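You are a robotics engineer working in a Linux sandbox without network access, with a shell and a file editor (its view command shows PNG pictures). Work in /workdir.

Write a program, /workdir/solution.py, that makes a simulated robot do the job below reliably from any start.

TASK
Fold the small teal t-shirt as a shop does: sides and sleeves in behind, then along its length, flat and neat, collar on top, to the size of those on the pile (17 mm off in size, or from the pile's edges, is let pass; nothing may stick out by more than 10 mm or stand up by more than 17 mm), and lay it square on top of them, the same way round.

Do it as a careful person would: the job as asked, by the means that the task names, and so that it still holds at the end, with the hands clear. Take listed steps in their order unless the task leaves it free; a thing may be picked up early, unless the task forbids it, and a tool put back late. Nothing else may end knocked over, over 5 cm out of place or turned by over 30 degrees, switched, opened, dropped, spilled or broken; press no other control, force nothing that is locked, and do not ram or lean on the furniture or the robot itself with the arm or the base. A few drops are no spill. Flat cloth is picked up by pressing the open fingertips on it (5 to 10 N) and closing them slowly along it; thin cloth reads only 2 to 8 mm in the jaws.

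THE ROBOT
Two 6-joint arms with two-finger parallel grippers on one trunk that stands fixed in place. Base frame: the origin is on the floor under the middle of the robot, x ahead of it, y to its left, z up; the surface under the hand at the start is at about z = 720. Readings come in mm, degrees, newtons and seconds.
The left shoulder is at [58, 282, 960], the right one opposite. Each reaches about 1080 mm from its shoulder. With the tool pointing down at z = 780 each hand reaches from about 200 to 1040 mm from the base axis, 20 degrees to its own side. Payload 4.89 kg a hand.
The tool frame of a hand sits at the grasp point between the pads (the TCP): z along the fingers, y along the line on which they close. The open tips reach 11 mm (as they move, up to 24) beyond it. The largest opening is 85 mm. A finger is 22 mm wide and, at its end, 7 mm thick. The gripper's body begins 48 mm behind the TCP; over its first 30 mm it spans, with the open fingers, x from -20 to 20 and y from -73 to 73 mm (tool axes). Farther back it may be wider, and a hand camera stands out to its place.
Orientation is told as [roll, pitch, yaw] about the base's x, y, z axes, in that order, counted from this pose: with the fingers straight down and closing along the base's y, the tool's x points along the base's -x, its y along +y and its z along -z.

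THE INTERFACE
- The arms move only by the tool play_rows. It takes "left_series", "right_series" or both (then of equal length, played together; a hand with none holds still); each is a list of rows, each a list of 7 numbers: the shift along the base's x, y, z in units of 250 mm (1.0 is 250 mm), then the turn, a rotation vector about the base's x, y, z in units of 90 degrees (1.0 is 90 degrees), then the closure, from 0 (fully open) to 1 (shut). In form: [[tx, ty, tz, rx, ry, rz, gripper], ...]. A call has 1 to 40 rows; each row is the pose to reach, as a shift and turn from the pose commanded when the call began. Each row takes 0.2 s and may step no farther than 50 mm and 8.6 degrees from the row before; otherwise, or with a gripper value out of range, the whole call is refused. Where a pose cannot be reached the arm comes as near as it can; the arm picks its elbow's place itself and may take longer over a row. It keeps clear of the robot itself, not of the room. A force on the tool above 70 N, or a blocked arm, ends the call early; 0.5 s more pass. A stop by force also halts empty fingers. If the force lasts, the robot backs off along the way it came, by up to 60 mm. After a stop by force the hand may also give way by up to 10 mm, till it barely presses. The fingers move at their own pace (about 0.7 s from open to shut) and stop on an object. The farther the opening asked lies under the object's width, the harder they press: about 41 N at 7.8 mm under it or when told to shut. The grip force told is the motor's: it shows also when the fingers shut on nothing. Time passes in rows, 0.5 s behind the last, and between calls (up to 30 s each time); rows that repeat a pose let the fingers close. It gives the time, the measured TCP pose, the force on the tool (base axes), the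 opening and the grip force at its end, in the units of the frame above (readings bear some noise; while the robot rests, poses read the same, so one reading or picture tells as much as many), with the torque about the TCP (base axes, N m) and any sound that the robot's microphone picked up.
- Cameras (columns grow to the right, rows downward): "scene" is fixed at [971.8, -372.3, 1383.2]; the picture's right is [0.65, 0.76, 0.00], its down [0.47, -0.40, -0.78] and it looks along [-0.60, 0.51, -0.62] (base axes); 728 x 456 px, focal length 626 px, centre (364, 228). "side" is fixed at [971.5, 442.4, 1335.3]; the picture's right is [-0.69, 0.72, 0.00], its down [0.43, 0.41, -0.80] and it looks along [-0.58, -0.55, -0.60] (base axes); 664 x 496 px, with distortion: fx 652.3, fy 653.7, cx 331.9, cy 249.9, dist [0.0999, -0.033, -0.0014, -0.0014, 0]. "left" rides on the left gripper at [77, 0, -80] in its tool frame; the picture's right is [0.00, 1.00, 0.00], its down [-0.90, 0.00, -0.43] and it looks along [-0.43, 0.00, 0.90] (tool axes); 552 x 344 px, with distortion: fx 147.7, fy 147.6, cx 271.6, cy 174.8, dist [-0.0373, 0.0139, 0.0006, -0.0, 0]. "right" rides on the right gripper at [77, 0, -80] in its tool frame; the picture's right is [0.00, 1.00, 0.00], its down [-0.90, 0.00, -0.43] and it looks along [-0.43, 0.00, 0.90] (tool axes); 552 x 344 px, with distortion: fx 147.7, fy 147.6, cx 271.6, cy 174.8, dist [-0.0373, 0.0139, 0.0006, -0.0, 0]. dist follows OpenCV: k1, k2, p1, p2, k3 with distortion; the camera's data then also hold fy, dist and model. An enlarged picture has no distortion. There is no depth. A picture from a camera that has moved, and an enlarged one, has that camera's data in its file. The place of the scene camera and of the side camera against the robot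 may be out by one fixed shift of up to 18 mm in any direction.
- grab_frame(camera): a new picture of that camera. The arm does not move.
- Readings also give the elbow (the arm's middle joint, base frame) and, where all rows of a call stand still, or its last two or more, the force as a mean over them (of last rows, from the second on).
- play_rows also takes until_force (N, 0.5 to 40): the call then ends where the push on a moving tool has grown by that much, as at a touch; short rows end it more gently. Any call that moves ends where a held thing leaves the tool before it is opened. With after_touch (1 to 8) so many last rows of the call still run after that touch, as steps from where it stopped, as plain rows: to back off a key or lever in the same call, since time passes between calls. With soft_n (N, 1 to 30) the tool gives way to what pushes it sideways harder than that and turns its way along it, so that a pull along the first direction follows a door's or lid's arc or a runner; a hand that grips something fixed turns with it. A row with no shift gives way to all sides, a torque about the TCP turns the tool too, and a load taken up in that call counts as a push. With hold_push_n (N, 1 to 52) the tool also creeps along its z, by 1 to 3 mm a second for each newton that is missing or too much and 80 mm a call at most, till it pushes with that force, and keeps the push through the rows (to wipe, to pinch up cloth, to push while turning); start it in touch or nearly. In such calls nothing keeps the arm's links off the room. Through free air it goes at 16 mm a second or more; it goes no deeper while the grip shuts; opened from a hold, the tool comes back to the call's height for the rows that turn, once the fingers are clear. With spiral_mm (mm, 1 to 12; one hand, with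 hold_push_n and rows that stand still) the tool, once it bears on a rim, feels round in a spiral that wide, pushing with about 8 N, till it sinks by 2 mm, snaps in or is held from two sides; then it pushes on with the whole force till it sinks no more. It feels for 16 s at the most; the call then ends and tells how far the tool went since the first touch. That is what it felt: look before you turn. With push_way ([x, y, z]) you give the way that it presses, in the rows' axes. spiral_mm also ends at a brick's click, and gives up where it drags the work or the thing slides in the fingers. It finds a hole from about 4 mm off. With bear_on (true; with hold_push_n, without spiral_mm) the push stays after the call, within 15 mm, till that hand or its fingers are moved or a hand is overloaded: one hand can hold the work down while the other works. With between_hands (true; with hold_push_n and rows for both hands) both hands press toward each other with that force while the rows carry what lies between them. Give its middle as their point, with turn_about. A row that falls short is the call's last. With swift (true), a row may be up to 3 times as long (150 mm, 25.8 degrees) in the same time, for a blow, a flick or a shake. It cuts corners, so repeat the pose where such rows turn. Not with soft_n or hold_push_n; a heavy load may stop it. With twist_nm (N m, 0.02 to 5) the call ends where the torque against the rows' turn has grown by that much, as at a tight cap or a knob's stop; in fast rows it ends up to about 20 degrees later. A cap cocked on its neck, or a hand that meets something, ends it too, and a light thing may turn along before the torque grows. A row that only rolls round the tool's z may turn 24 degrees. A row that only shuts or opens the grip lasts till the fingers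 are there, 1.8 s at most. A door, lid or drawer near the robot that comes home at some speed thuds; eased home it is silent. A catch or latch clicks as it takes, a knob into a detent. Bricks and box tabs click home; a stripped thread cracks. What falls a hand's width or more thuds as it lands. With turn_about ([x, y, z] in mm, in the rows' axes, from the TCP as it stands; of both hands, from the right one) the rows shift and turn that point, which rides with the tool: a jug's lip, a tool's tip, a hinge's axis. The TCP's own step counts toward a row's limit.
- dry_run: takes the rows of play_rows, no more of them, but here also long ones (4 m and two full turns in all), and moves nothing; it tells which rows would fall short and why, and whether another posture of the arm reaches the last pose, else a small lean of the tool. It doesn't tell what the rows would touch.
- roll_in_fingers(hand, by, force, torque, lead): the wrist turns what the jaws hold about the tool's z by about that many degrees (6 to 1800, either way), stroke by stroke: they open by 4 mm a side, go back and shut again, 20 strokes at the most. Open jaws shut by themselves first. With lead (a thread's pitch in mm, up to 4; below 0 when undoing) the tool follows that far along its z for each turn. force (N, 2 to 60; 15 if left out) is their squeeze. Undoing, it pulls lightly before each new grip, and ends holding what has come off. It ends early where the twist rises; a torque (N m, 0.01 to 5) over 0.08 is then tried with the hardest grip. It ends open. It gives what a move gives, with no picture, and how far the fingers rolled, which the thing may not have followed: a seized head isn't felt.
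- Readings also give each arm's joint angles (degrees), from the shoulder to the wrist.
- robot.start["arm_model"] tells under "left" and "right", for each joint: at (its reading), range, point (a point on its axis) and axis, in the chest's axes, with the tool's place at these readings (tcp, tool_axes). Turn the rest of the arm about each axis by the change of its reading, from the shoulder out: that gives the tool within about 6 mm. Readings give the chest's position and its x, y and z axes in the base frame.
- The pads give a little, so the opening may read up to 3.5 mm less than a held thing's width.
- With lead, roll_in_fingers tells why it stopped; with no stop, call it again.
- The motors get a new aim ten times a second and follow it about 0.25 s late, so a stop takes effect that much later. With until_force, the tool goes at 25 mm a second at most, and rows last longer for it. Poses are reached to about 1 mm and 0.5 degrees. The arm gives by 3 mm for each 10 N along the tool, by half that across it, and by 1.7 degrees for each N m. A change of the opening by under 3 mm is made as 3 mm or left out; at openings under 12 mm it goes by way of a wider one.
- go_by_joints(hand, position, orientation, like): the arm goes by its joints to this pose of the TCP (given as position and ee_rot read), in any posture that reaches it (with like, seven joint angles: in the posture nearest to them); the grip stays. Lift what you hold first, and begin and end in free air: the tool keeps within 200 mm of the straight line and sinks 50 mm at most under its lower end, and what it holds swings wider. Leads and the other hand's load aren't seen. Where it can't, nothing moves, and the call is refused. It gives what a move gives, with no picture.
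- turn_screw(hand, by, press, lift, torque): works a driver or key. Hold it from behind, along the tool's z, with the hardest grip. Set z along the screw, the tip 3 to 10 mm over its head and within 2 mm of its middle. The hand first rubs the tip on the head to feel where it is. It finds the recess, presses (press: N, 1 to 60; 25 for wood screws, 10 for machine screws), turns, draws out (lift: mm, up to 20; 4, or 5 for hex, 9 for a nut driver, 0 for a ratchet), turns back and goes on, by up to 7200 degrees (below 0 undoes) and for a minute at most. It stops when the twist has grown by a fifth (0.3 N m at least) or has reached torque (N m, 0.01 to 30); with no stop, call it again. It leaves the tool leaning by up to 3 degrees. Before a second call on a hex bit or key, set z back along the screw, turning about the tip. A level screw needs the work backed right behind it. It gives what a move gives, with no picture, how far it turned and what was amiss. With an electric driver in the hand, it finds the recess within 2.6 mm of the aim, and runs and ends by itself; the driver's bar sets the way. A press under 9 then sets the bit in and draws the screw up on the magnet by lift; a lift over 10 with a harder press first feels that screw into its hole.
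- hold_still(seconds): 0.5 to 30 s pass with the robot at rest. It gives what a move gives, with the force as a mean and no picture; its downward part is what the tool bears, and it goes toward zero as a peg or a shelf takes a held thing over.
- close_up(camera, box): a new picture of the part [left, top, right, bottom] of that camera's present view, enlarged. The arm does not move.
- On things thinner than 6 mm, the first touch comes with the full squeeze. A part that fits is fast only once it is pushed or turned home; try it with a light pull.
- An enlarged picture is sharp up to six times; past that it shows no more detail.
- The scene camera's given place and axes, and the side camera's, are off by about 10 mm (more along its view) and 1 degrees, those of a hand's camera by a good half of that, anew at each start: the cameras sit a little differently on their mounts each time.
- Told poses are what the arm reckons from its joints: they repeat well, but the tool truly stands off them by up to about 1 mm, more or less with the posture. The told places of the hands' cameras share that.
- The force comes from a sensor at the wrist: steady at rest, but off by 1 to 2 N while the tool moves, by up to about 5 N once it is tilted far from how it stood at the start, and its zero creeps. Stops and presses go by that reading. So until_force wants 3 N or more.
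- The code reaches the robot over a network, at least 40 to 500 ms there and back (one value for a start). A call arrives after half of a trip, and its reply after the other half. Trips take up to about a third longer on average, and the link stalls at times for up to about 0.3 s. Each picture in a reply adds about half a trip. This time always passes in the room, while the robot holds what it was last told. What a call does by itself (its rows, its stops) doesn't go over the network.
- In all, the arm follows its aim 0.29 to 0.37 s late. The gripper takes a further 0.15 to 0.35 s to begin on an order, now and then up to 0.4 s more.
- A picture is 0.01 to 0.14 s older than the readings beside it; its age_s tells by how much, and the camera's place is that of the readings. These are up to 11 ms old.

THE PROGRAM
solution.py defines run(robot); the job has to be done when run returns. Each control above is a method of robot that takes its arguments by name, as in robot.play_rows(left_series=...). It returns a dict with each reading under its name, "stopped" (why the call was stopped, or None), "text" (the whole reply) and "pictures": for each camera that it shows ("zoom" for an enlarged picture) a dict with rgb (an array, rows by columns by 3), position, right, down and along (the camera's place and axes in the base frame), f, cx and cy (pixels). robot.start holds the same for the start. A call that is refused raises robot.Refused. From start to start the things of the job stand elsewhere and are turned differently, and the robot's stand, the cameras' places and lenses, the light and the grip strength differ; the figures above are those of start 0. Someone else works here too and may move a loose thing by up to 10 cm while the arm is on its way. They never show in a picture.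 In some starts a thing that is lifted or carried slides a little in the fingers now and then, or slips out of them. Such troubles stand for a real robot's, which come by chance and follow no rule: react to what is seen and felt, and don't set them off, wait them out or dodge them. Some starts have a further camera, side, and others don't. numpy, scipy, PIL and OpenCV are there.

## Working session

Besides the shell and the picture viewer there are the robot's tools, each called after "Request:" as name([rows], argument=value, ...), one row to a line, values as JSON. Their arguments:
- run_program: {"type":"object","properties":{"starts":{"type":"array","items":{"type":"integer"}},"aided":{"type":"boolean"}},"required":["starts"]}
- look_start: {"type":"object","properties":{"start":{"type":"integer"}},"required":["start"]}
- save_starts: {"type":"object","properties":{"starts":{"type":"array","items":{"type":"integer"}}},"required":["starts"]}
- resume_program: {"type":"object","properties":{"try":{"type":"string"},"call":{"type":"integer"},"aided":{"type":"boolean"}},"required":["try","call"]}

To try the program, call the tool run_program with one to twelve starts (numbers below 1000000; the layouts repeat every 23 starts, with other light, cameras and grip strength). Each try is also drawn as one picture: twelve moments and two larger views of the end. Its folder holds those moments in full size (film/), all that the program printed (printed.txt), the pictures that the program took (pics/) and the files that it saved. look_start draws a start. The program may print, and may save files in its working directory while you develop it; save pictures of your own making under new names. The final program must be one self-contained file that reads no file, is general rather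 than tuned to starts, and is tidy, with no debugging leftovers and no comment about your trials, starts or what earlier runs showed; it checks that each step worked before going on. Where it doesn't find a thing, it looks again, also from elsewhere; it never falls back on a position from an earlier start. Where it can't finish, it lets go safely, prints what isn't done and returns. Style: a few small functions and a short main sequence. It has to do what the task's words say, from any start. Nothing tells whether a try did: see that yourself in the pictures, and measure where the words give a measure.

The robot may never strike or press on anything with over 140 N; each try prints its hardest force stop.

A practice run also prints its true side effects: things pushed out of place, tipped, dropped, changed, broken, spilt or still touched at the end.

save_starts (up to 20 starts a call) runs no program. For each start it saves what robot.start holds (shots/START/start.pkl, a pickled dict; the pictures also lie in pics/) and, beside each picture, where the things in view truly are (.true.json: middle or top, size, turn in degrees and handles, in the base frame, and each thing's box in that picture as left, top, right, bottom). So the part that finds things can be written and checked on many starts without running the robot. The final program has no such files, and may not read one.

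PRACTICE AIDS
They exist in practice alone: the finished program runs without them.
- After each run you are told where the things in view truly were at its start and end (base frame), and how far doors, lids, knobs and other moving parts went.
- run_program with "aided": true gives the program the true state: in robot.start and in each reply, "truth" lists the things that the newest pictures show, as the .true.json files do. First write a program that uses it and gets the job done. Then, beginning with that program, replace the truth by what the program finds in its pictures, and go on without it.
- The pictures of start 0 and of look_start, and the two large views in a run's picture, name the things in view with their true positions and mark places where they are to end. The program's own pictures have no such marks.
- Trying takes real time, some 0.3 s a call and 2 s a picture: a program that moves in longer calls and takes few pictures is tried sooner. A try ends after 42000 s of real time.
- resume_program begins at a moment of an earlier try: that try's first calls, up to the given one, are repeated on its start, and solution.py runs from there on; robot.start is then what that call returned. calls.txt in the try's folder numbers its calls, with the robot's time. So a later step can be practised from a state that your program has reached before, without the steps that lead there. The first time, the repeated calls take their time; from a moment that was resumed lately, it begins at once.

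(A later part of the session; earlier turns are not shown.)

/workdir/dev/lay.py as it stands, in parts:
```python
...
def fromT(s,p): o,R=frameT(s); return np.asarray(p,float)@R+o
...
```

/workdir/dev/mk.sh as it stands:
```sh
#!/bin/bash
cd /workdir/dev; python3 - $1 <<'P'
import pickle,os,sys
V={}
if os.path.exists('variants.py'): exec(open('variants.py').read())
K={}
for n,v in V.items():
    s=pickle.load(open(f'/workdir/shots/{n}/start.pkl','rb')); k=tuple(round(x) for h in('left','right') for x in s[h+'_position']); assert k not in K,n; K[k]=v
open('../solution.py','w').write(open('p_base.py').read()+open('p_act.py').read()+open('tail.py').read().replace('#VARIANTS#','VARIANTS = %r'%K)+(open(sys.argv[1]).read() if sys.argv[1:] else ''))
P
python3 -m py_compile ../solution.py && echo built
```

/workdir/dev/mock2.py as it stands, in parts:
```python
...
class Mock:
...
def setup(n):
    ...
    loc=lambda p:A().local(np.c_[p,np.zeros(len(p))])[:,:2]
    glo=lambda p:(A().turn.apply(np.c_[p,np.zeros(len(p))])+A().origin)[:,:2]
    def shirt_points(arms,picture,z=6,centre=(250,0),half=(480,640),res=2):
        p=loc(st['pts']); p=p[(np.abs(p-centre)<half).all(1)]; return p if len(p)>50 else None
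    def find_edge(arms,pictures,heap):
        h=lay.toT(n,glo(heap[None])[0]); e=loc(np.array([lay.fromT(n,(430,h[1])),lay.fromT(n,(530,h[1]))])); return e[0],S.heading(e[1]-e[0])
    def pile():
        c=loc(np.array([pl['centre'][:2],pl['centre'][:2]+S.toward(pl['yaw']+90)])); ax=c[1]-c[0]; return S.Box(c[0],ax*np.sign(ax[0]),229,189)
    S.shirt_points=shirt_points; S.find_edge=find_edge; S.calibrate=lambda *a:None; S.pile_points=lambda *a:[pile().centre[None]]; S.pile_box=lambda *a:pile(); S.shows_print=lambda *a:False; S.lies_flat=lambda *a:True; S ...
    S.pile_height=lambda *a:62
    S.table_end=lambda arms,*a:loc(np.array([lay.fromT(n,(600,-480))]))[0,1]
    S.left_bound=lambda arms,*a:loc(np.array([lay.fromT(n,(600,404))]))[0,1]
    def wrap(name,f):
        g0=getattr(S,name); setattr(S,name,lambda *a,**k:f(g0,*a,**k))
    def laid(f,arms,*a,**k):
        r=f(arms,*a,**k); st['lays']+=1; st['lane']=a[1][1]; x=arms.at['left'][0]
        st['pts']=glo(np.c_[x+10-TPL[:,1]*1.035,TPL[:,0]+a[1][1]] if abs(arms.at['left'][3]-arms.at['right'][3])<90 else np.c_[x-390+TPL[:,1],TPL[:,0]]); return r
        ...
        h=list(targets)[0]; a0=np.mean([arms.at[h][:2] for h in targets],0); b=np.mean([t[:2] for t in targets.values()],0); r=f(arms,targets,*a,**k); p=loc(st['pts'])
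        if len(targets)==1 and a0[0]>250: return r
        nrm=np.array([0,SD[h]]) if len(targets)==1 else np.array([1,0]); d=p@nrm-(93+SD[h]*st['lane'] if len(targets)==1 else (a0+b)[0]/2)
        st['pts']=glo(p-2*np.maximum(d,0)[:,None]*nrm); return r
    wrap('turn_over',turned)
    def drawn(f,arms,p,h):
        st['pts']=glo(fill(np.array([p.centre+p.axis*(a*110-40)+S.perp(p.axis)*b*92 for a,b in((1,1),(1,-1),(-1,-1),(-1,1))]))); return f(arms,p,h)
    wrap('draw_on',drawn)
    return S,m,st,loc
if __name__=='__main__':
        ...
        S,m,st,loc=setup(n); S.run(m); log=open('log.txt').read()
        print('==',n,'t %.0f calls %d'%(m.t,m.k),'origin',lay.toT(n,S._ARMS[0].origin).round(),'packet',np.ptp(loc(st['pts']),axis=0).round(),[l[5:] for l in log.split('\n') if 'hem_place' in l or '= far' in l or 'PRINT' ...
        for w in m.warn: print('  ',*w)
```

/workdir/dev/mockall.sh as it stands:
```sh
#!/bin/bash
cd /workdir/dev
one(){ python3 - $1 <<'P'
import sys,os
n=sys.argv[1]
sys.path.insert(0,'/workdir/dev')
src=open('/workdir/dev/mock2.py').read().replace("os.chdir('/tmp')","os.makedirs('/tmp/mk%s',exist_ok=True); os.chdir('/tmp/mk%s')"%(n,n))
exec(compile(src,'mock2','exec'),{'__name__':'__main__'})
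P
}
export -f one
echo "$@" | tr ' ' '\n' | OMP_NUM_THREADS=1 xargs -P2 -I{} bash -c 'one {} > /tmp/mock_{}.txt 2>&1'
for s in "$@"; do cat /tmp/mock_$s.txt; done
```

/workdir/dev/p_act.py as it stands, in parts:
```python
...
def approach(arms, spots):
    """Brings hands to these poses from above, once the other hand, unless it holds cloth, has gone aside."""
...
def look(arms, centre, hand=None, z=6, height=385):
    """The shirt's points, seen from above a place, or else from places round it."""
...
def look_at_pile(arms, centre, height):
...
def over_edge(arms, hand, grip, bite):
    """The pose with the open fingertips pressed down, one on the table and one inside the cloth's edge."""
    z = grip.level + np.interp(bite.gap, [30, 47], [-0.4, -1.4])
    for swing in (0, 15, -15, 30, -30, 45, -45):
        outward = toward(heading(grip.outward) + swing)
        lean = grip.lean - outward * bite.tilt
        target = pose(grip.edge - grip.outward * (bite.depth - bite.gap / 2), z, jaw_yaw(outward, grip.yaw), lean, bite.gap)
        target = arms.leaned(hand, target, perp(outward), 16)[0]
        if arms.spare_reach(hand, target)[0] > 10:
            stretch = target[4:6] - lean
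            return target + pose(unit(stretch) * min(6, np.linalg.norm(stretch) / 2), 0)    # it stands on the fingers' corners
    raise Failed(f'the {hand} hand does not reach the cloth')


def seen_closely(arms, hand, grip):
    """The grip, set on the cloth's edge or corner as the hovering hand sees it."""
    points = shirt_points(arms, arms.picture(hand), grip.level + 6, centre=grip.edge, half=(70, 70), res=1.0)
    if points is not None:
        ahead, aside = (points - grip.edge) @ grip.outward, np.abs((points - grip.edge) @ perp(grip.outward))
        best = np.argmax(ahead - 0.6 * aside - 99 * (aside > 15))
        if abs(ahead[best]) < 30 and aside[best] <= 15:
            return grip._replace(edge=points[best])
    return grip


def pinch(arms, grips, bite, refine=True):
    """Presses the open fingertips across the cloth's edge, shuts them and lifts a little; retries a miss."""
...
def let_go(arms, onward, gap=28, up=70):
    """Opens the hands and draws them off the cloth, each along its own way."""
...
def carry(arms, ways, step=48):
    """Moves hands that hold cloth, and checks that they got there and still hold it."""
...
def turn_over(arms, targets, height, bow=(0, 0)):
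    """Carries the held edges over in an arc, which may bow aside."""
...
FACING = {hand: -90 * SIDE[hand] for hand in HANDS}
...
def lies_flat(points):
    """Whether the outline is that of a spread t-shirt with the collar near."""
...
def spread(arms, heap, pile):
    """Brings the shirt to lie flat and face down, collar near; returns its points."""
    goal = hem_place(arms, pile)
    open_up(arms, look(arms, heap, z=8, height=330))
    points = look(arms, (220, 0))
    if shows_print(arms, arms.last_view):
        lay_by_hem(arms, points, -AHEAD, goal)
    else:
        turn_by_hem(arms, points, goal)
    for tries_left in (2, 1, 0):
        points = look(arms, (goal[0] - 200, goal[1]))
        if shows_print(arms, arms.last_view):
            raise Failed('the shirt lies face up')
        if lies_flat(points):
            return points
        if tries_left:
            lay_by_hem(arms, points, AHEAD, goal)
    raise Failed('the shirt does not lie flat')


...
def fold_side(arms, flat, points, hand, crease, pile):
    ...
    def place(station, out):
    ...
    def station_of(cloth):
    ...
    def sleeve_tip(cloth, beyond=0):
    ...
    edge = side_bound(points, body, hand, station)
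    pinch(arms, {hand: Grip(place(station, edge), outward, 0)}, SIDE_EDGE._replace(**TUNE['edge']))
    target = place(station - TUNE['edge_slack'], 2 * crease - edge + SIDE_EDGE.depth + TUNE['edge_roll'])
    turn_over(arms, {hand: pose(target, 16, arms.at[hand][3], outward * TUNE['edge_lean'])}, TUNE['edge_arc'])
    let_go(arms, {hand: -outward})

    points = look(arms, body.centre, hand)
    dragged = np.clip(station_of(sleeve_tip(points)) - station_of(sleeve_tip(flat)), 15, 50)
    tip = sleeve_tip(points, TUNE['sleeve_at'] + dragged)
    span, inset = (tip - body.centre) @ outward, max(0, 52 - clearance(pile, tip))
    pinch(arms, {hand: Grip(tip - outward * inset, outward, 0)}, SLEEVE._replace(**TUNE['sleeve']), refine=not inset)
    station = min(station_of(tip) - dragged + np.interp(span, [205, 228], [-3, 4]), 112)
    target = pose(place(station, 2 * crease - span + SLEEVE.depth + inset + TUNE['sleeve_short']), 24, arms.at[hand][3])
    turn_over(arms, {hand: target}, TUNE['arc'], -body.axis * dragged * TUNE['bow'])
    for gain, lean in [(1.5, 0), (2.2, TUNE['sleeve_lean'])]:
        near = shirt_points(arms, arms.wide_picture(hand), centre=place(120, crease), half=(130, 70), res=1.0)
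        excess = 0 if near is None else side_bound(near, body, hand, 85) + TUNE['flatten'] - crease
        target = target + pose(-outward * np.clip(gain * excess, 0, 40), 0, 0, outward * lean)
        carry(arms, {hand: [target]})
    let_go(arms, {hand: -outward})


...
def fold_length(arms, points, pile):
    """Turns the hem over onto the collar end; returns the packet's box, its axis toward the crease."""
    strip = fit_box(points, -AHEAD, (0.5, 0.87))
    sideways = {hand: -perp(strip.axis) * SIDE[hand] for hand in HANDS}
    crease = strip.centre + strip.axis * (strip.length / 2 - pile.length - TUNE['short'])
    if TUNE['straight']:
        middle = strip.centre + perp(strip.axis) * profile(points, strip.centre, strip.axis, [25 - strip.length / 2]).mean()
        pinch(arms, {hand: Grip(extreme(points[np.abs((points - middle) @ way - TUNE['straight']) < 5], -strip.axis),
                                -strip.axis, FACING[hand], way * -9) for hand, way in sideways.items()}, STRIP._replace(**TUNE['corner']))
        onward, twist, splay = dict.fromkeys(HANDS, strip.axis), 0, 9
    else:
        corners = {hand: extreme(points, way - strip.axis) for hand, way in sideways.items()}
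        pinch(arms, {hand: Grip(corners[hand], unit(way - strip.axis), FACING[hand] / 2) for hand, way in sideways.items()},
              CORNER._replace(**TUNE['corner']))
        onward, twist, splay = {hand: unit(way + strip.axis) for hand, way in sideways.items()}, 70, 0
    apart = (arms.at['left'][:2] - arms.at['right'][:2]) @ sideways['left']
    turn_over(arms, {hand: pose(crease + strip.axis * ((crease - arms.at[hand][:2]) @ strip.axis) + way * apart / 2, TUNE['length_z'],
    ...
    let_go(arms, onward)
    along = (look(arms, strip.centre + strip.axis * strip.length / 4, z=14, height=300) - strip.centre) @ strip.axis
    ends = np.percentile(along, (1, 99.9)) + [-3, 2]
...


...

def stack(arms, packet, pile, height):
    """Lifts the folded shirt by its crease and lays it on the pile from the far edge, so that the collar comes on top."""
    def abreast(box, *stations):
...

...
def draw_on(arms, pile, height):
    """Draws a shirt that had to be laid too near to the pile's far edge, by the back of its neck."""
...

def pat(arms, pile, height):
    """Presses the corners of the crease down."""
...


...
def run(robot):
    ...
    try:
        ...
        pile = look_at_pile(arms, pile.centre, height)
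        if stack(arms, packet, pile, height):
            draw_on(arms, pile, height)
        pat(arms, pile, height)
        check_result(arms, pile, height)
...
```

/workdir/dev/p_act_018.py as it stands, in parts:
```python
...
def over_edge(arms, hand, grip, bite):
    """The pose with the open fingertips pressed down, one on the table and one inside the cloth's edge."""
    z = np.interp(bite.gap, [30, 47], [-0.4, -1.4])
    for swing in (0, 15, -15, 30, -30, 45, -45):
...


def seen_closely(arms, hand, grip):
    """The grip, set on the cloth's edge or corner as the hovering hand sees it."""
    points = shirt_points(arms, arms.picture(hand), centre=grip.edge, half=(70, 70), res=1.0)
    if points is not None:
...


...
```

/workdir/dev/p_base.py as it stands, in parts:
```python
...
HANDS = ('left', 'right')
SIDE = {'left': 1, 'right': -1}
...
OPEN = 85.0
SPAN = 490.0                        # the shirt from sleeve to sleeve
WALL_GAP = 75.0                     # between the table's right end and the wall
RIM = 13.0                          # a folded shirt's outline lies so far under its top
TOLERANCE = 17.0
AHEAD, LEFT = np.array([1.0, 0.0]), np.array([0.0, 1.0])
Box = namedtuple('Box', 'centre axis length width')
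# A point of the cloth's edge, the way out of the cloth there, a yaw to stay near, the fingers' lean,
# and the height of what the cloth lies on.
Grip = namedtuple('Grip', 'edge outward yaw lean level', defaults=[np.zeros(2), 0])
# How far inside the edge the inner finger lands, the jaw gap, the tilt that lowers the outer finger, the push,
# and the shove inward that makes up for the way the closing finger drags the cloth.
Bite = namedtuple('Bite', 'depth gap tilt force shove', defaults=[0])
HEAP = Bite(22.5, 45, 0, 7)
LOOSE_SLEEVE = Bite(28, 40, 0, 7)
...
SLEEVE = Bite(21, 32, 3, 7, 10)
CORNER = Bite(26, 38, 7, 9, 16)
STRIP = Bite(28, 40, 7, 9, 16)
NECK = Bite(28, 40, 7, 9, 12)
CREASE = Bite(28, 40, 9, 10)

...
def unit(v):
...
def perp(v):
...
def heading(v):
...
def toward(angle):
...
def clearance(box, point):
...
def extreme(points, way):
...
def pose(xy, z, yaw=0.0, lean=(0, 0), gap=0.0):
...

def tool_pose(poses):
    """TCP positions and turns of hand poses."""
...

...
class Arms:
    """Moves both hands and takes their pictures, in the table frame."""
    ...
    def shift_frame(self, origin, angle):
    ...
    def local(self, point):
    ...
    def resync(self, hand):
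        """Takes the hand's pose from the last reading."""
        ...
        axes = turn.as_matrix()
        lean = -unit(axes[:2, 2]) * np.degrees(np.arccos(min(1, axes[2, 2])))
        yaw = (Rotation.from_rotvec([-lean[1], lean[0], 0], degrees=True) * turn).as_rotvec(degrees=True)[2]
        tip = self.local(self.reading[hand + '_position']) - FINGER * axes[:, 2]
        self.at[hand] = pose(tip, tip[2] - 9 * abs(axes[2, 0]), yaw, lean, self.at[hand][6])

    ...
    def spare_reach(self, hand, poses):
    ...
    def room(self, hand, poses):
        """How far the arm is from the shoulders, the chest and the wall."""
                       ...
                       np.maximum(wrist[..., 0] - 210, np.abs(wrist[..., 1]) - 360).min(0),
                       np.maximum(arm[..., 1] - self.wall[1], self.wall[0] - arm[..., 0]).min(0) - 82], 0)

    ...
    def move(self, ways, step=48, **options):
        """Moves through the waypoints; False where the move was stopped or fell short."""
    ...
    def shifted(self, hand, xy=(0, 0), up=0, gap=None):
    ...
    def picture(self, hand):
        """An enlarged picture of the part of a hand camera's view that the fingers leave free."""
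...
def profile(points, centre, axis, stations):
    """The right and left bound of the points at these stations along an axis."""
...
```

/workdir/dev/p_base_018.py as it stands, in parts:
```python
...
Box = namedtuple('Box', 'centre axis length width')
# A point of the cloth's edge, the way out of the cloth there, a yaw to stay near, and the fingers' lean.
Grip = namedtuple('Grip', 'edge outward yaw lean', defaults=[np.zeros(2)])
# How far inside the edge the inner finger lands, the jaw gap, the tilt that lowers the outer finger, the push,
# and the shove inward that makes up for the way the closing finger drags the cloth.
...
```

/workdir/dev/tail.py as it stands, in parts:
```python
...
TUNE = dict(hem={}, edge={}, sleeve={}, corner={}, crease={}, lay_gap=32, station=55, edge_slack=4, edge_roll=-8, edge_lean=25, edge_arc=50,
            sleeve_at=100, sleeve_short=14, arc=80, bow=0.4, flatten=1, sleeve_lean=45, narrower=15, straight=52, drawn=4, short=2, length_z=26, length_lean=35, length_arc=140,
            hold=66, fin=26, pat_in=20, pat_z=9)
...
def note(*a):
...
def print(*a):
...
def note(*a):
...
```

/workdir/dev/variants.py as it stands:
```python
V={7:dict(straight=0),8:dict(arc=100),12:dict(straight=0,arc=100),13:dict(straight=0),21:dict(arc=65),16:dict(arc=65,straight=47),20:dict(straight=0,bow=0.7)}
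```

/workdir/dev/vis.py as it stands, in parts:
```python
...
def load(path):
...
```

View /workdir/dev/v.png

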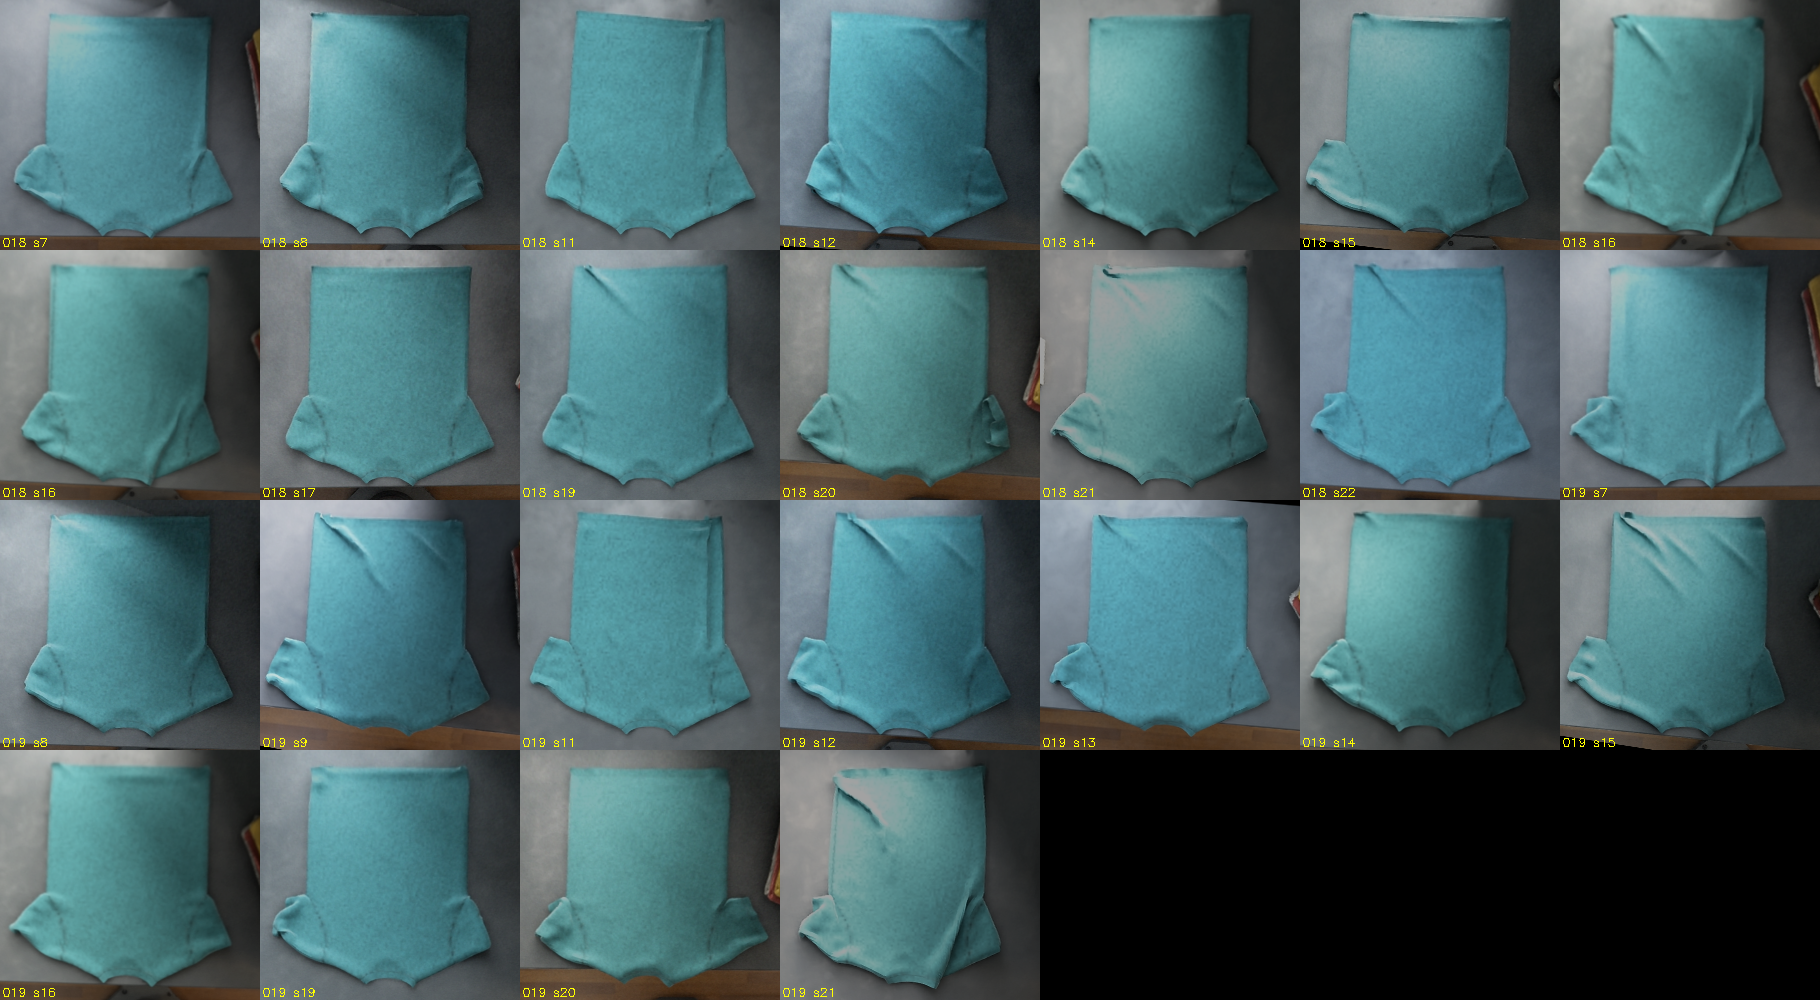

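```bash
cd /workdir/dev; python3 - <<'E'
import re
b=open('p_base.py').read()
b=b.replace("""# A point of the cloth's edge, the way out of the cloth there, a yaw to stay near, the fingers' lean,
# and the height of what the cloth lies on.
Grip = namedtuple('Grip', 'edge outward yaw lean level', defaults=[np.zeros(2), 0])
""","""# A point of the cloth's edge, the way out of the cloth there, a yaw to stay near, and the fingers' lean.
Grip = namedtuple('Grip', 'edge outward yaw lean', defaults=[np.zeros(2)])
""")
b=b.replace("CORNER = Bite(26, 38, 7, 9, 16)\n","").replace("NECK = Bite(28, 40, 7, 9, 12)\n","")
b=b.replace('''def tool_pose(poses):''','''def attitude(turn):
    """The yaw and lean of a turn."""
    axes = turn.as_matrix()
    lean = -unit(axes[:2, 2]) * np.degrees(np.arccos(min(1, axes[2, 2])))
    return (Rotation.from_rotvec([-lean[1], lean[0], 0], degrees=True) * turn).as_rotvec(degrees=True)[2], lean


def tool_pose(poses):''')
b=b.replace("""        lean = -unit(axes[:2, 2]) * np.degrees(np.arccos(min(1, axes[2, 2])))
        yaw = (Rotation.from_rotvec([-lean[1], lean[0], 0], degrees=True) * turn).as_rotvec(degrees=True)[2]
        tip =""","""        tip =""").replace("abs(axes[2, 0]), yaw, lean, self.at[hand][6])","abs(axes[2, 0]), *attitude(turn), self.at[hand][6])")
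open('p_base.py','w').write(b)
a=open('p_act.py').read()
a=a.replace("z = grip.level + np.interp","z = np.interp").replace("arms.picture(hand), grip.level + 6, centre","arms.picture(hand), centre").replace("ahead - 0.6 * aside","ahead - 0.9 * aside")
a=a.replace("""            stretch = target[4:6] - lean
""","""            stretch = perp(outward) * (target[4:6] @ perp(outward))
""")
a=a.replace("""        if lies_flat(points):
            return points
""","""        if lies_flat(points) and (len(points) * 4 > AREA or not tries_left):
            return points
""")
a=a.replace("""15, 50)
    tip = sleeve_tip(points, TUNE['sleeve_at'] + dragged)
    span, inset = (tip - body.centre) @ outward, max(0, 52 - clearance(pile, tip))
""","""15, 58)
    tip = sleeve_tip(points, TUNE['sleeve_at'] + min(dragged, 50))
    inset = max(0, 52 - clearance(pile, tip))
""")
a=a.replace("""    station = min(station_of(tip) - dragged + np.interp(span, [205, 228], [-3, 4]), 112)
    target = pose(place(station, 2 * crease - span + SLEEVE.depth + inset + TUNE['sleeve_short']), 24, arms.at[hand][3])
""","""    span = (arms.at[hand][:2] - body.centre) @ outward
    station = station_of(arms.at[hand][:2]) - dragged + np.interp(span + inset, [180, 200], TUNE['e'])
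    target = pose(place(station, 2 * crease - span + TUNE['sleeve_short']), 24, arms.at[hand][3])
""")
a=a.replace("(2.2, TUNE['sleeve_lean'])","(2, TUNE['sleeve_lean'])").replace(" + TUNE['flatten'] - crease"," - crease")
i=a.index("    if TUNE['straight']:"); j=a.index("    along = (look(arms, strip.centre + strip.axis * strip.length / 4")
a=a[:i]+"""    middle = np.median(profile(points, strip.centre, strip.axis, np.arange(30, 131, 20) - strip.length / 2).mean(1))
    across = (points - strip.centre) @ perp(strip.axis) - middle
    pinch(arms, {hand: Grip(extreme(points[np.abs(across + SIDE[hand] * TUNE['straight']) < 5], -strip.axis),
                            -strip.axis, FACING[hand], way * -9) for hand, way in sideways.items()}, STRIP._replace(**TUNE['corner']))
    apart = (arms.at['left'][:2] - arms.at['right'][:2]) @ sideways['left']
    turn_over(arms, {hand: pose(crease + strip.axis * ((crease - arms.at[hand][:2]) @ strip.axis) + way * apart / 2, TUNE['length_z'],
                                arms.at[hand][3], strip.axis * -TUNE['length_lean'] - way * 9)
                     for hand, way in sideways.items()}, TUNE['length_arc'])
    let_go(arms, dict.fromkeys(HANDS, strip.axis))
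"""+a[j:]
i=a.index("def stack("); j=a.index("def pat(")
a=a[:i]+'''def crease_pose(arms, hand, box, along, z, pitch, hold):
    """A pose on the crease. Reach is gained only by pitching about the crease, as any other turn would skew the layers."""
    skew = hold.skew * toward(np.interp(z, [90, 125], [0, 90]))
    for pitch in range(pitch, int(np.interp(z, [0, 220], [46, 76]))):
        turn = Rotation.from_euler('zxyz', [FACING[hand], hold.slant, -pitch, heading(box.axis)], degrees=True)
        spot = pose(box.centre + box.axis * (along - skew[0]) + perp(box.axis) * hold.across, z + skew[1], *attitude(turn))
        if arms.spare_reach(hand, spot)[0] > 11:
            break
    return spot


def laying_way(arms, hand, pile, height, length, hold):
    """The poses that set the hanging shirt's ends on the pile's far edge and draw its crease to the near one."""
    far, near = pile.length / 2 + TUNE['far'], TUNE['fin'] - length / 2
    return np.array([crease_pose(arms, hand, pile, along, height + up, pitch, hold) for along, up, pitch in [
        (far - 60, 260, 20), (far, 255, 20), (far, 185, 20), (near + 140, 165, 25), (near + 75, 90, 35), (near + 28, 26, 45), (near, 20, 45)]])


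def choose_holds(arms, pile, height):
    """How the hands hold the crease, slanted as little as lets them lay it; also by how much they fall short."""
    holds, lack, start = {}, 0, 5
    for hand, last in [('right', -20), ('left', -30)]:
        def shortfall(hold):
            way = laying_way(arms, hand, pile, height, pile.length, hold)
            return max(0, 11 - arms.spare_reach(hand, way).min(), -arms.room(hand, way).min())

        holds[hand] = min((Hold(slant, TUNE['hold'] * SIDE[hand]) for slant in range(start, last - 1, -1)), key=shortfall)
        note('   = hold', hand, holds[hand], round(shortfall(holds[hand])))
        lack, start = shortfall(holds[hand]), holds[hand].slant - 10
    return holds, lack


def slide_pile(arms, pile, height, shift):
    """Slides the whole pile a little, with the fingertips pressed on its middle."""
    spot = pose(pile.centre - shift / 2, height, heading(shift), gap=OPEN)
    approach(arms, {'right': spot + pose((0, 0), 60)})
    arms.move({'right': [spot + pose((0, 0), 25)]})
    arms.move({'right': [spot + pose((0, 0), -25)]}, step=3, until_force=3)
    arms.move({'right': [arms.shifted('right', shift)]}, step=8, hold_push_n=5)
    arms.resync('right')
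    arms.move({'right': [arms.shifted('right', up=60)]})
    return look_at_pile(arms, pile.centre + shift, height)


def stack(arms, packet, pile, height):
    """Lifts the folded shirt by its crease and lays it on the pile from the far edge, so that the collar comes on top."""
    holds = choose_holds(arms, pile, height)[0]
    pinch(arms, {hand: Grip(packet.centre + packet.axis * packet.length / 2 + perp(packet.axis) * hold.across, packet.axis,
                            heading(packet.axis) + FACING[hand], perp(packet.axis) * hold.slant) for hand, hold in holds.items()},
          CREASE._replace(**TUNE['crease']))
    middle = np.mean([arms.at[hand][:2] for hand in HANDS], 0)
    holds = {hand: Hold(round(arms.at[hand][4:6] @ perp(packet.axis)), (arms.at[hand][:2] - packet.centre) @ perp(packet.axis),
                        (arms.at[hand][:2] - middle) @ packet.axis) for hand in HANDS}
    carry(arms, {hand: [crease_pose(arms, hand, packet, along, height + up, 0, hold) for along, up in [(80, 70), (30, 190), (30, 260)]]
                 for hand, hold in holds.items()}, 35)
    carry(arms, {hand: list(laying_way(arms, hand, pile, height, packet.length, hold)) for hand, hold in holds.items()},
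          [35, 35, 20] + [22] * 4)
    let_go(arms, dict.fromkeys(HANDS, -pile.axis), 26)


'''+a[j:]
a=a.replace("""        if stack(arms, packet, pile, height):
            draw_on(arms, pile, height)
""","""        stack(arms, packet, pile, height)
""")
open('p_act.py','w').write(a)
b=open('p_base.py').read()
b=b.replace("HEAP = Bite(","# On the crease: the fingers' sideways lean, their distance from the shirt's middle, and from the line between the hands.\nHold = namedtuple('Hold', 'slant across skew', defaults=[0])\nHEAP = Bite(")
b=b.replace("WALL_GAP =","AREA = 133500.0                     # it covers at least so much when it lies without pleats\nWALL_GAP =")
open('p_base.py','w').write(b)
t=open('tail.py').read()
t=t.replace("sleeve_short=14","sleeve_short=20, e=[-8, 3], far=25").replace(" flatten=1,","").replace(" drawn=4,","")
open('tail.py','w').write(t)
m=open('mock2.py').read()
i=m.index("    def drawn("); j=m.index("    return S,m,st,loc")
m=m[:i]+m[j:]
m=m.replace("'= far' in l","'= hold' in l").replace("S.lies_flat=lambda *a:True;","S.lies_flat=lambda *a:True; S.AREA=0;")
open('mock2.py','w').write(m)
E
echo "V={}" > variants.py; ./mk.sh
cat > m6.py <<'E'
import sys,os,importlib.util,numpy as np,lay,pickle
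spec=importlib.util.spec_from_file_location('sol','/workdir/solution.py'); S=importlib.util.module_from_spec(spec); spec.loader.exec_module(S)
S.note=lambda *a:None
def world(n):
    class R: start=pickle.load(open(f'/workdir/shots/{n}/start.pkl','rb'))
    a=S.Arms(R); e=lay.fromT(n,(530,0))-lay.fromT(n,(430,0)); a.shift_frame(lay.fromT(n,(430,0))[:2],S.heading(e)); a.wall[1]=-555
    pl=lay.pile(n); c=a.local(pl['centre'])[:2]; ax=S.toward(pl['yaw']+90-S.heading(e)); ax*=np.sign(ax[0])
    return a,S.Box(c,ax,229,189)
if __name__=='__main__':
  for n in range(23):
    a,p=world(n); out=f'{n:2d}'
    for h,L in(('right',(5,0,-5,-10,-15,-20,-25,-30,-35)),('left',(-5,-15,-20,-25,-30,-35,-40))):
        out+=' |'
        for s in L:
            w=S.laying_way(a,h,p,62,229,S.Hold(s,66*S.SIDE[h])); out+='%4d'%(a.room(h,w).min() if h=='right' else a.spare_reach(h,w).min())
        if h=='right': out+=' reach%4d st%d'%(a.spare_reach(h,w).min(),a.room(h,w).argmin())
        else: out+=' st%d room%4d'%(a.spare_reach(h,w).argmin(),a.room(h,w).min())
    print(out)
E
python3 m6.py
```

```text
builtTraceback (most recent call last):
  File "/workdir/dev/m6.py", line 15, in <module>
    w=S.laying_way(a,h,p,62,229,S.Hold(s,66*S.SIDE[h])); out+='%4d'%(a.room(h,w).min() if h=='right' else a.spare_reach(h,w).min())
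  File "/workdir/solution.py", line 875, in laying_way
    return np.array([crease_pose(arms, hand, pile, along, height + up, pitch, hold) for along, up, pitch in [
                     ~~~~~~~~~~~^^^^^^^^^^^^^^^^^^^^^^^^^^^^^^^^^^^^^^^^^^^^^^^^^^^
  File "/workdir/solution.py", line 865, in crease_pose
    turn = Rotation.from_euler('zxyz', [FACING[hand], hold.slant, -pitch, heading(box.axis)], degrees=True)
  File "scipy/spatial/transform/_rotation.pyx", line 1413, in scipy.spatial.transform._rotation.Rotation.from_euler
ValueError: Expected axis specification to be a non-empty string of upto 3 characters, got zxyz
```

```bash
cd /workdir/dev; python3 - <<'E'
a=open('p_act.py').read()
a=a.replace("""        turn = Rotation.from_euler('zxyz', [FACING[hand], hold.slant, -pitch, heading(box.axis)], degrees=True)
""","""        turn = (Rotation.from_euler('ZYX', [heading(box.axis), -pitch, hold.slant], degrees=True)
                * Rotation.from_euler('z', FACING[hand], degrees=True))
""")
open('p_act.py','w').write(a)
E
./mk.sh; python3 m6.py
```

```text
built
 0 | -31 -12   7  27  46  58  65  73  80 reach  79 st0 |   8  11  12  11  11  11  12 st0 room 291
 1 | -66 -54 -41 -26 -10   6  13  18  25 reach 264 st6 |  24  55  70  83  96 107 118 st1 room  87
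 2 | -51 -29  -6  11  17  24  29  32  38 reach 214 st1 |  49  80  95 109 121 133 144 st1 room 102
 3 | -33 -14   4  23  42  55  62  67  73 reach 188 st1 |  11  11  13  25  36  46  54 st1 room 170
 4 |  25  44  63  83 102 120 139 154 161 reach  90 st1 | -31 -10  -2   2   5   5   3 st2 room 293
 5 |  -3   8  16  24  32  41  50  59  68 reach  25 st2 |  13  13  13  11  11  12  11 st0 room 339
 6 | -14  -4   3   9  18  28  38  49  59 reach  12 st0 |  14  15  23  30  37  42  47 st1 room 269
 7 |  -4  14  33  53  66  79  90 100 110 reach  13 st4 | -11  11  11  12  11  11  11 st1 room 317
 8 | -50 -34 -23 -15  -7   0   0   8  16 reach 113 st0 |  33  62  75  88 100 110 120 st1 room 172
 9 | -83 -65 -48 -32 -22 -13  -3   3  11 reach  12 st0 |  11  12  11  12  17  26  35 st1 room 289
10 |-131-197-157-190-157 -94 -75 -55 -35 reach 341 st6 |-158-141-136-133-132-134-138 st2 room  28
11 |   0  18  36  54  71  84  94 106 120 reach 195 st6 |-102 -75 -64 -55 -47 -42 -40 st2 room 141
12 | -49 -34 -20  -3  12  29  46  63  81 reach 118 st6 | -28   1  11  11  11  11  11 st1 room 197
13 | -84 -70 -67 -64 -51 -36 -27  -9   8 reach  61 st6 |  11  11  11  26  44  60  74 st1 room 220
14 | -48 -55 -43 -19   4  21  30  33  36 reach 240 st6 |  77 113 130 147 162 177 190 st1 room  56
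15 |-111 -96 -81 -66 -53 -41 -28 -13   0 reach  83 st4 | 106 146 166 184 202 219 234 st1 room 128
16 | -63 -53 -37 -20  -2  13  29  44  54 reach 139 st0 |  34  72  89 106 122 137 151 st1 room 139
17 |  35  50  65  82  99 116 128 141 155 reach 182 st6 |   5  11  11  11  11   7   0 st2 room 274
18 | -90-106-116-115-104-100 -92-103 -95 reach 431 st5 | -79 -65 -61 -59 -60 -64 -70 st2 room   7
19 | -33 -14   5  24  43  61  79  97 113 reach 104 st1 | -86 -61 -52 -44 -39 -36 -35 st2 room 248
20 |  10  20  29  39  44  52  62  70  79 reach  23 st0 |  12  12  11  12  11  13  11 st2 room 315
21 |  22  41  59  69  81  95 107 113 119 reach 181 st6 |  12  11  19  31  43  54  64 st1 room 165
22 | -48 -32 -15   0  10  22  35  51  67 reach 185 st6 |  -2  11  11  11  15  30  43 st1 room 140
```

```bash
cd /workdir/dev; python3 - <<'E'
a=open('p_act.py').read()
i=a.index("def crease_pose("); j=a.index("def slide_pile(")
a=a[:i]+'''def shortfall(arms, hand, poses):
    return np.max([11 - arms.spare_reach(hand, poses), 1 - arms.room(hand, poses), np.zeros(len(poses))], 0)


def crease_pose(arms, hand, box, along, z, pitch, hold):
    """A pose on the crease. Reach and room are gained by pitching about it, as any other turn would skew the layers."""
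    skew = hold.skew * toward(np.interp(z, [90, 125], [0, 90]))
    place = box.centre + box.axis * (along - skew[0]) + perp(box.axis) * hold.across
    pitches = np.arange(pitch - 15, np.interp(z, [0, 220], [46, 77]), 1.5)
    turns = (Rotation.from_euler('ZYX', [(heading(box.axis), -option, hold.slant) for option in pitches], degrees=True)
             * Rotation.from_euler('z', FACING[hand], degrees=True))
    options = np.array([pose(place, z + skew[1], *attitude(turn)) for turn in turns])
    return options[np.argmin(shortfall(arms, hand, options) + np.abs(pitches - pitch) / 9)]


def laying_way(arms, hand, pile, height, length, hold, lack=0):
    """The poses that hang the shirt's ends over the pile's far edge and draw its crease to the near one."""
    far, near = pile.length / 2 + TUNE['far'] - 1.3 * lack, TUNE['fin'] - length / 2
    return np.array([crease_pose(arms, hand, pile, along, height + up, pitch, hold) for along, up, pitch in [
        (far - 60, 260, 20), (far, 255, 20), (far, 185 + min(50, 2 * lack), 20),
        (near + 140, 165, 25), (near + 75, 90, 35), (near + 28, 26, 45), (near, 20, 45)]])


def choose_holds(arms, pile, height):
    """How the hands hold the crease, slanted as little as lets them lay it; also how much reach the left one lacks."""
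    def best(hand, slants, across):
        options = [Hold(slant, across * SIDE[hand]) for slant in slants]
        lacks = [shortfall(arms, hand, laying_way(arms, hand, pile, height, pile.length, hold)).max() for hold in options]
        return options[np.argmin(lacks)], min(lacks)

    right, cramped = best('right', range(5, -29, -3), TUNE['hold'])
    for across in (TUNE['hold'], 78):
        left, lack = best('left', range(max(-30, right.slant - 10), -31, -3), across)
        if lack == 0:
            break
    note('   = hold', right.slant, round(cramped), left.slant, left.across, round(lack))
    return {'left': left, 'right': right}, lack


'''+a[j:]
a=a.replace("""    holds = choose_holds(arms, pile, height)[0]
""","""    holds, lack = choose_holds(arms, pile, height)
    if lack > 12:
        pile = slide_pile(arms, pile, height, unit(arms.base['left'][:2] - pile.centre) * min(lack + 5, NUDGE))
        holds, lack = choose_holds(arms, pile, height)
""")
a=a.replace("packet.length, hold)) for hand","packet.length, hold, lack)) for hand")
a=a.replace("""dict.fromkeys(HANDS, -pile.axis), 26)
""","""dict.fromkeys(HANDS, -pile.axis), 26)
    return pile
""").replace("        stack(arms, packet, pile, height)\n","        pile = stack(arms, packet, pile, height)\n")
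open('p_act.py','w').write(a)
b=open('p_base.py').read()
b=b.replace(".min(0) - 82], 0)",".min(0) - 72], 0)").replace("TOLERANCE = 17.0","NUDGE = 42.0                        # the pile may be slid by so much\nTOLERANCE = 17.0")
open('p_base.py','w').write(b)
m=open('mock2.py').read()
m=m.replace("    return S,m,st,loc","""    def slid(f,arms,p,h,shift):
        pl['centre']=np.array(pl['centre'],float); pl['centre'][:2]=glo((p.centre+shift)[None])[0]; return f(arms,p,h,shift)
    wrap('slide_pile',slid)
    return S,m,st,loc""")
open('mock2.py','w').write(m)
E
./mk.sh; time ./mockall.sh $(seq 0 22)
```

```text
built
== 0 t 222 calls 131 origin [430. 108.] packet [229. 186.] ['hem_place (470, -50)', 'hold -1 0 -14 66 0'] 
== 1 t 220 calls 139 origin [430. 134.] packet [229. 186.] ['hem_place (480, 0)', 'hold -10 0 -20 66 0'] 
== 2 t 221 calls 137 origin [430.  95.] packet [229. 186.] ['hem_place (480, 0)', 'hold -4 0 -14 66 0'] 
   111 fold_length>let_go {'chest left': (17, 3)}
   112 fold_length>look>view_from>approach {'chest left': (17, 0)}
   122 stack>stack {'wall right 1': (13, 31)}
   128 pat>_stereo>view_from>approach {'wall right 2': (-3, 17)}
== 3 t 223 calls 133 origin [430.  94.] packet [229. 186.] ['hem_place (450, 0)', 'hold -1 0 -11 66 0'] 
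== 4 t 222 calls 133 origin [430. 134.] packet [229. 186.] ['hem_place (390, 0)', 'hold 5 0 -29 78 0'] 
   47 spread>turn_by_hem>view_from>approach {'arms54': (14, 13)}
== 5 t 223 calls 132 origin [430. 134.] packet [229. 186.] ['hem_place (430, -30)', 'hold 5 0 -8 66 0'] 
   107 fold_length>let_go {'chest left': (16, 3)}
   108 fold_length>look>view_from>approach {'chest left': (16, 0)}
== 6 t 226 calls 133 origin [430. 134.] packet [229. 186.] ['hem_place (430, -20)', 'hold 5 0 -5 66 0'] 
   118 stack>stack {'wall right 1': (13, 17)}
== 7 t 227 calls 132 origin [430. 134.] packet [229. 186.] ['hem_place (430, -30)', 'hold 5 0 -14 66 0'] 
== 8 t 225 calls 133 origin [430. 123.] packet [229. 186.] ['hem_place (450, -40)', 'hold -16 0 -26 66 0'] 
   106 turn_over {'chest left': (18, 13)}
   107 fold_length>let_go {'chest left': (15, 3)}
   118 stack>stack {'wall right 1': (12, 19)}
   126 pat>_stereo>view_from>approach {'wall right 1': (13, 3)}
   128 pat>_stereo>view_from>approach {'wall right 1': (13, 0)}
== 9 t 234 calls 133 origin [430. 125.] packet [229. 186.] ['hem_place (390, -80)', 'hold -25 0 -30 66 0'] 
   118 stack>stack {'wall right 1': (5, 16)}
   126 pat>_stereo>view_from>approach {'wall right 1': (7, 5)}
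   128 pat>_stereo>view_from>approach {'wall right 1': (5, 0)}
== 10 t 164 calls 82 origin [430. 116.] packet [439. 486.] ['hem_place (390, 0)', ' Not done: the left hand does not reach the cloth'] 
== 11 t 233 calls 150 origin [430. 134.] packet [229. 186.] ['hem_place (480, 0)', 'hold 5 0 -29 78 49', 'hold 5 0 -29 78 7'] 
   117 turn_over {'chest right': (18, 13)}
   118 fold_length>let_go {'chest right': (17, 3)}
== 12 t 225 calls 133 origin [430. 122.] packet [229. 186.] ['hem_place (430, -40)', 'hold -7 0 -17 66 0'] 
== 13 t 228 calls 133 origin [430. 134.] packet [229. 186.] ['hem_place (390, -60)', 'hold -25 0 -30 66 0'] 
== 14 t 223 calls 137 origin [430. 113.] packet [229. 186.] ['hem_place (470, -10)', 'hold -10 0 -20 66 0'] 
   111 fold_length>let_go {'chest left': (15, 3)}
   112 fold_length>look>view_from>approach {'chest left': (16, 10)}
   128 pat>_stereo>view_from>approach {'wall right 3': (6, 18), 'wall right 2': (7, 19)}
== 15 t 231 calls 132 origin [430. 134.] packet [229. 186.] ['hem_place (420, 0)', 'hold -28 8 -30 66 0'] 
   21 open_up>take_heap>pinch>approach {'arms43': (13, 20)}
   24 hang_and_lay {'arms43': (16, 4)}
   40 spread>look>view_from>approach {'wall right 1': (11, 8)}
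   59 spread>look>view_from>approach {'wall right 1': (14, 8)}
   118 stack>stack {'wall right 1': (6, 22)}
   120 stack>stack>let_go {'wall right 1': (10, 1)}
   125 pat>_stereo>view_from>approach {'wall right 1': (12, 4)}
   127 pat>_stereo>view_from>approach {'wall right 1': (13, 0)}
== 16 t 224 calls 133 origin [430. 134.] packet [229. 186.] ['hem_place (430, -30)', 'hold -10 0 -20 66 0'] 
   107 fold_length>let_go {'chest left': (16, 3)}
   108 fold_length>look>view_from>approach {'chest left': (16, 0)}
== 17 t 217 calls 139 origin [430. 134.] packet [229. 186.] ['hem_place (450, 0)', 'hold 5 0 -11 66 0'] 
   51 spread>turn_by_hem>view_from>approach {'arms45': (17, 13)}
   113 fold_length>let_go {'chest left': (20, 1), 'chest right': (18, 1)}
   114 fold_length>look>view_from>approach {'chest right': (19, 0)}
== 18 t 185 calls 113 origin [430. 134.] packet [439. 186.] ['hem_place (390, 0)', ' Not done: the left hand does not reach the cloth'] 
   25 hang_and_lay {'chest right': (19, 4)}
   31 hang_and_lay {'chest right': (18, 0)}
   39 hang_and_lay {'chest right': (18, 16)}
   40 hang_and_lay {'chest right': (19, 0)}
   61 spread>turn_by_hem {'arms70': (8, 3)}
   62 hang_and_lay {'chest right': (15, 4)}
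   63 hang_and_lay {'chest right': (15, 0)}
   69 hang_and_lay {'chest right': (14, 1)}
   89 fold_side>fold_side {'arms30': (2, 2)}
   90 fold_sides>fold_side>fold_side>let_go {'arms30': (-4, 3)}
   91 fold_sides>look>view_from>approach {'arms30': (-4, 0)}
== 19 t 235 calls 140 origin [430. 100.] packet [229. 186.] ['hem_place (480, 0)', 'hold -4 0 -29 78 42', 'hold 5 0 -29 78 0'] 
   47 spread>turn_by_hem>view_from>approach {'arms35': (17, 12), 'arms45': (13, 13)}
== 20 t 226 calls 133 origin [430. 134.] packet [229. 186.] ['hem_place (390, -20)', 'hold 5 0 -5 66 0'] 
== 21 t 217 calls 139 origin [430. 134.] packet [229. 186.] ['hem_place (430, 0)', 'hold 5 0 -8 66 0'] 
   112 turn_over {'chest left': (16, 13)}
   113 fold_length>let_go {'chest left': (18, 2)}
== 22 t 222 calls 133 origin [430.  98.] packet [229. 186.] ['hem_place (430, -10)', 'hold -1 0 -11 66 0'] 
   47 spread>turn_by_hem>view_from>approach {'arms54': (17, 13)}
   118 stack>stack {'arms43': (15, 11)}
   122 pat>pat {'wall right 3': (15, 3)}
   123 pat>pat {'wall right 3': (15, 1)}
   124 pat>_stereo>view_from>approach {'wall right 3': (6, 18), 'wall right 2': (10, 19)}
real	0m53.273s
user	1m41.560s
sys	0m2.457s
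```

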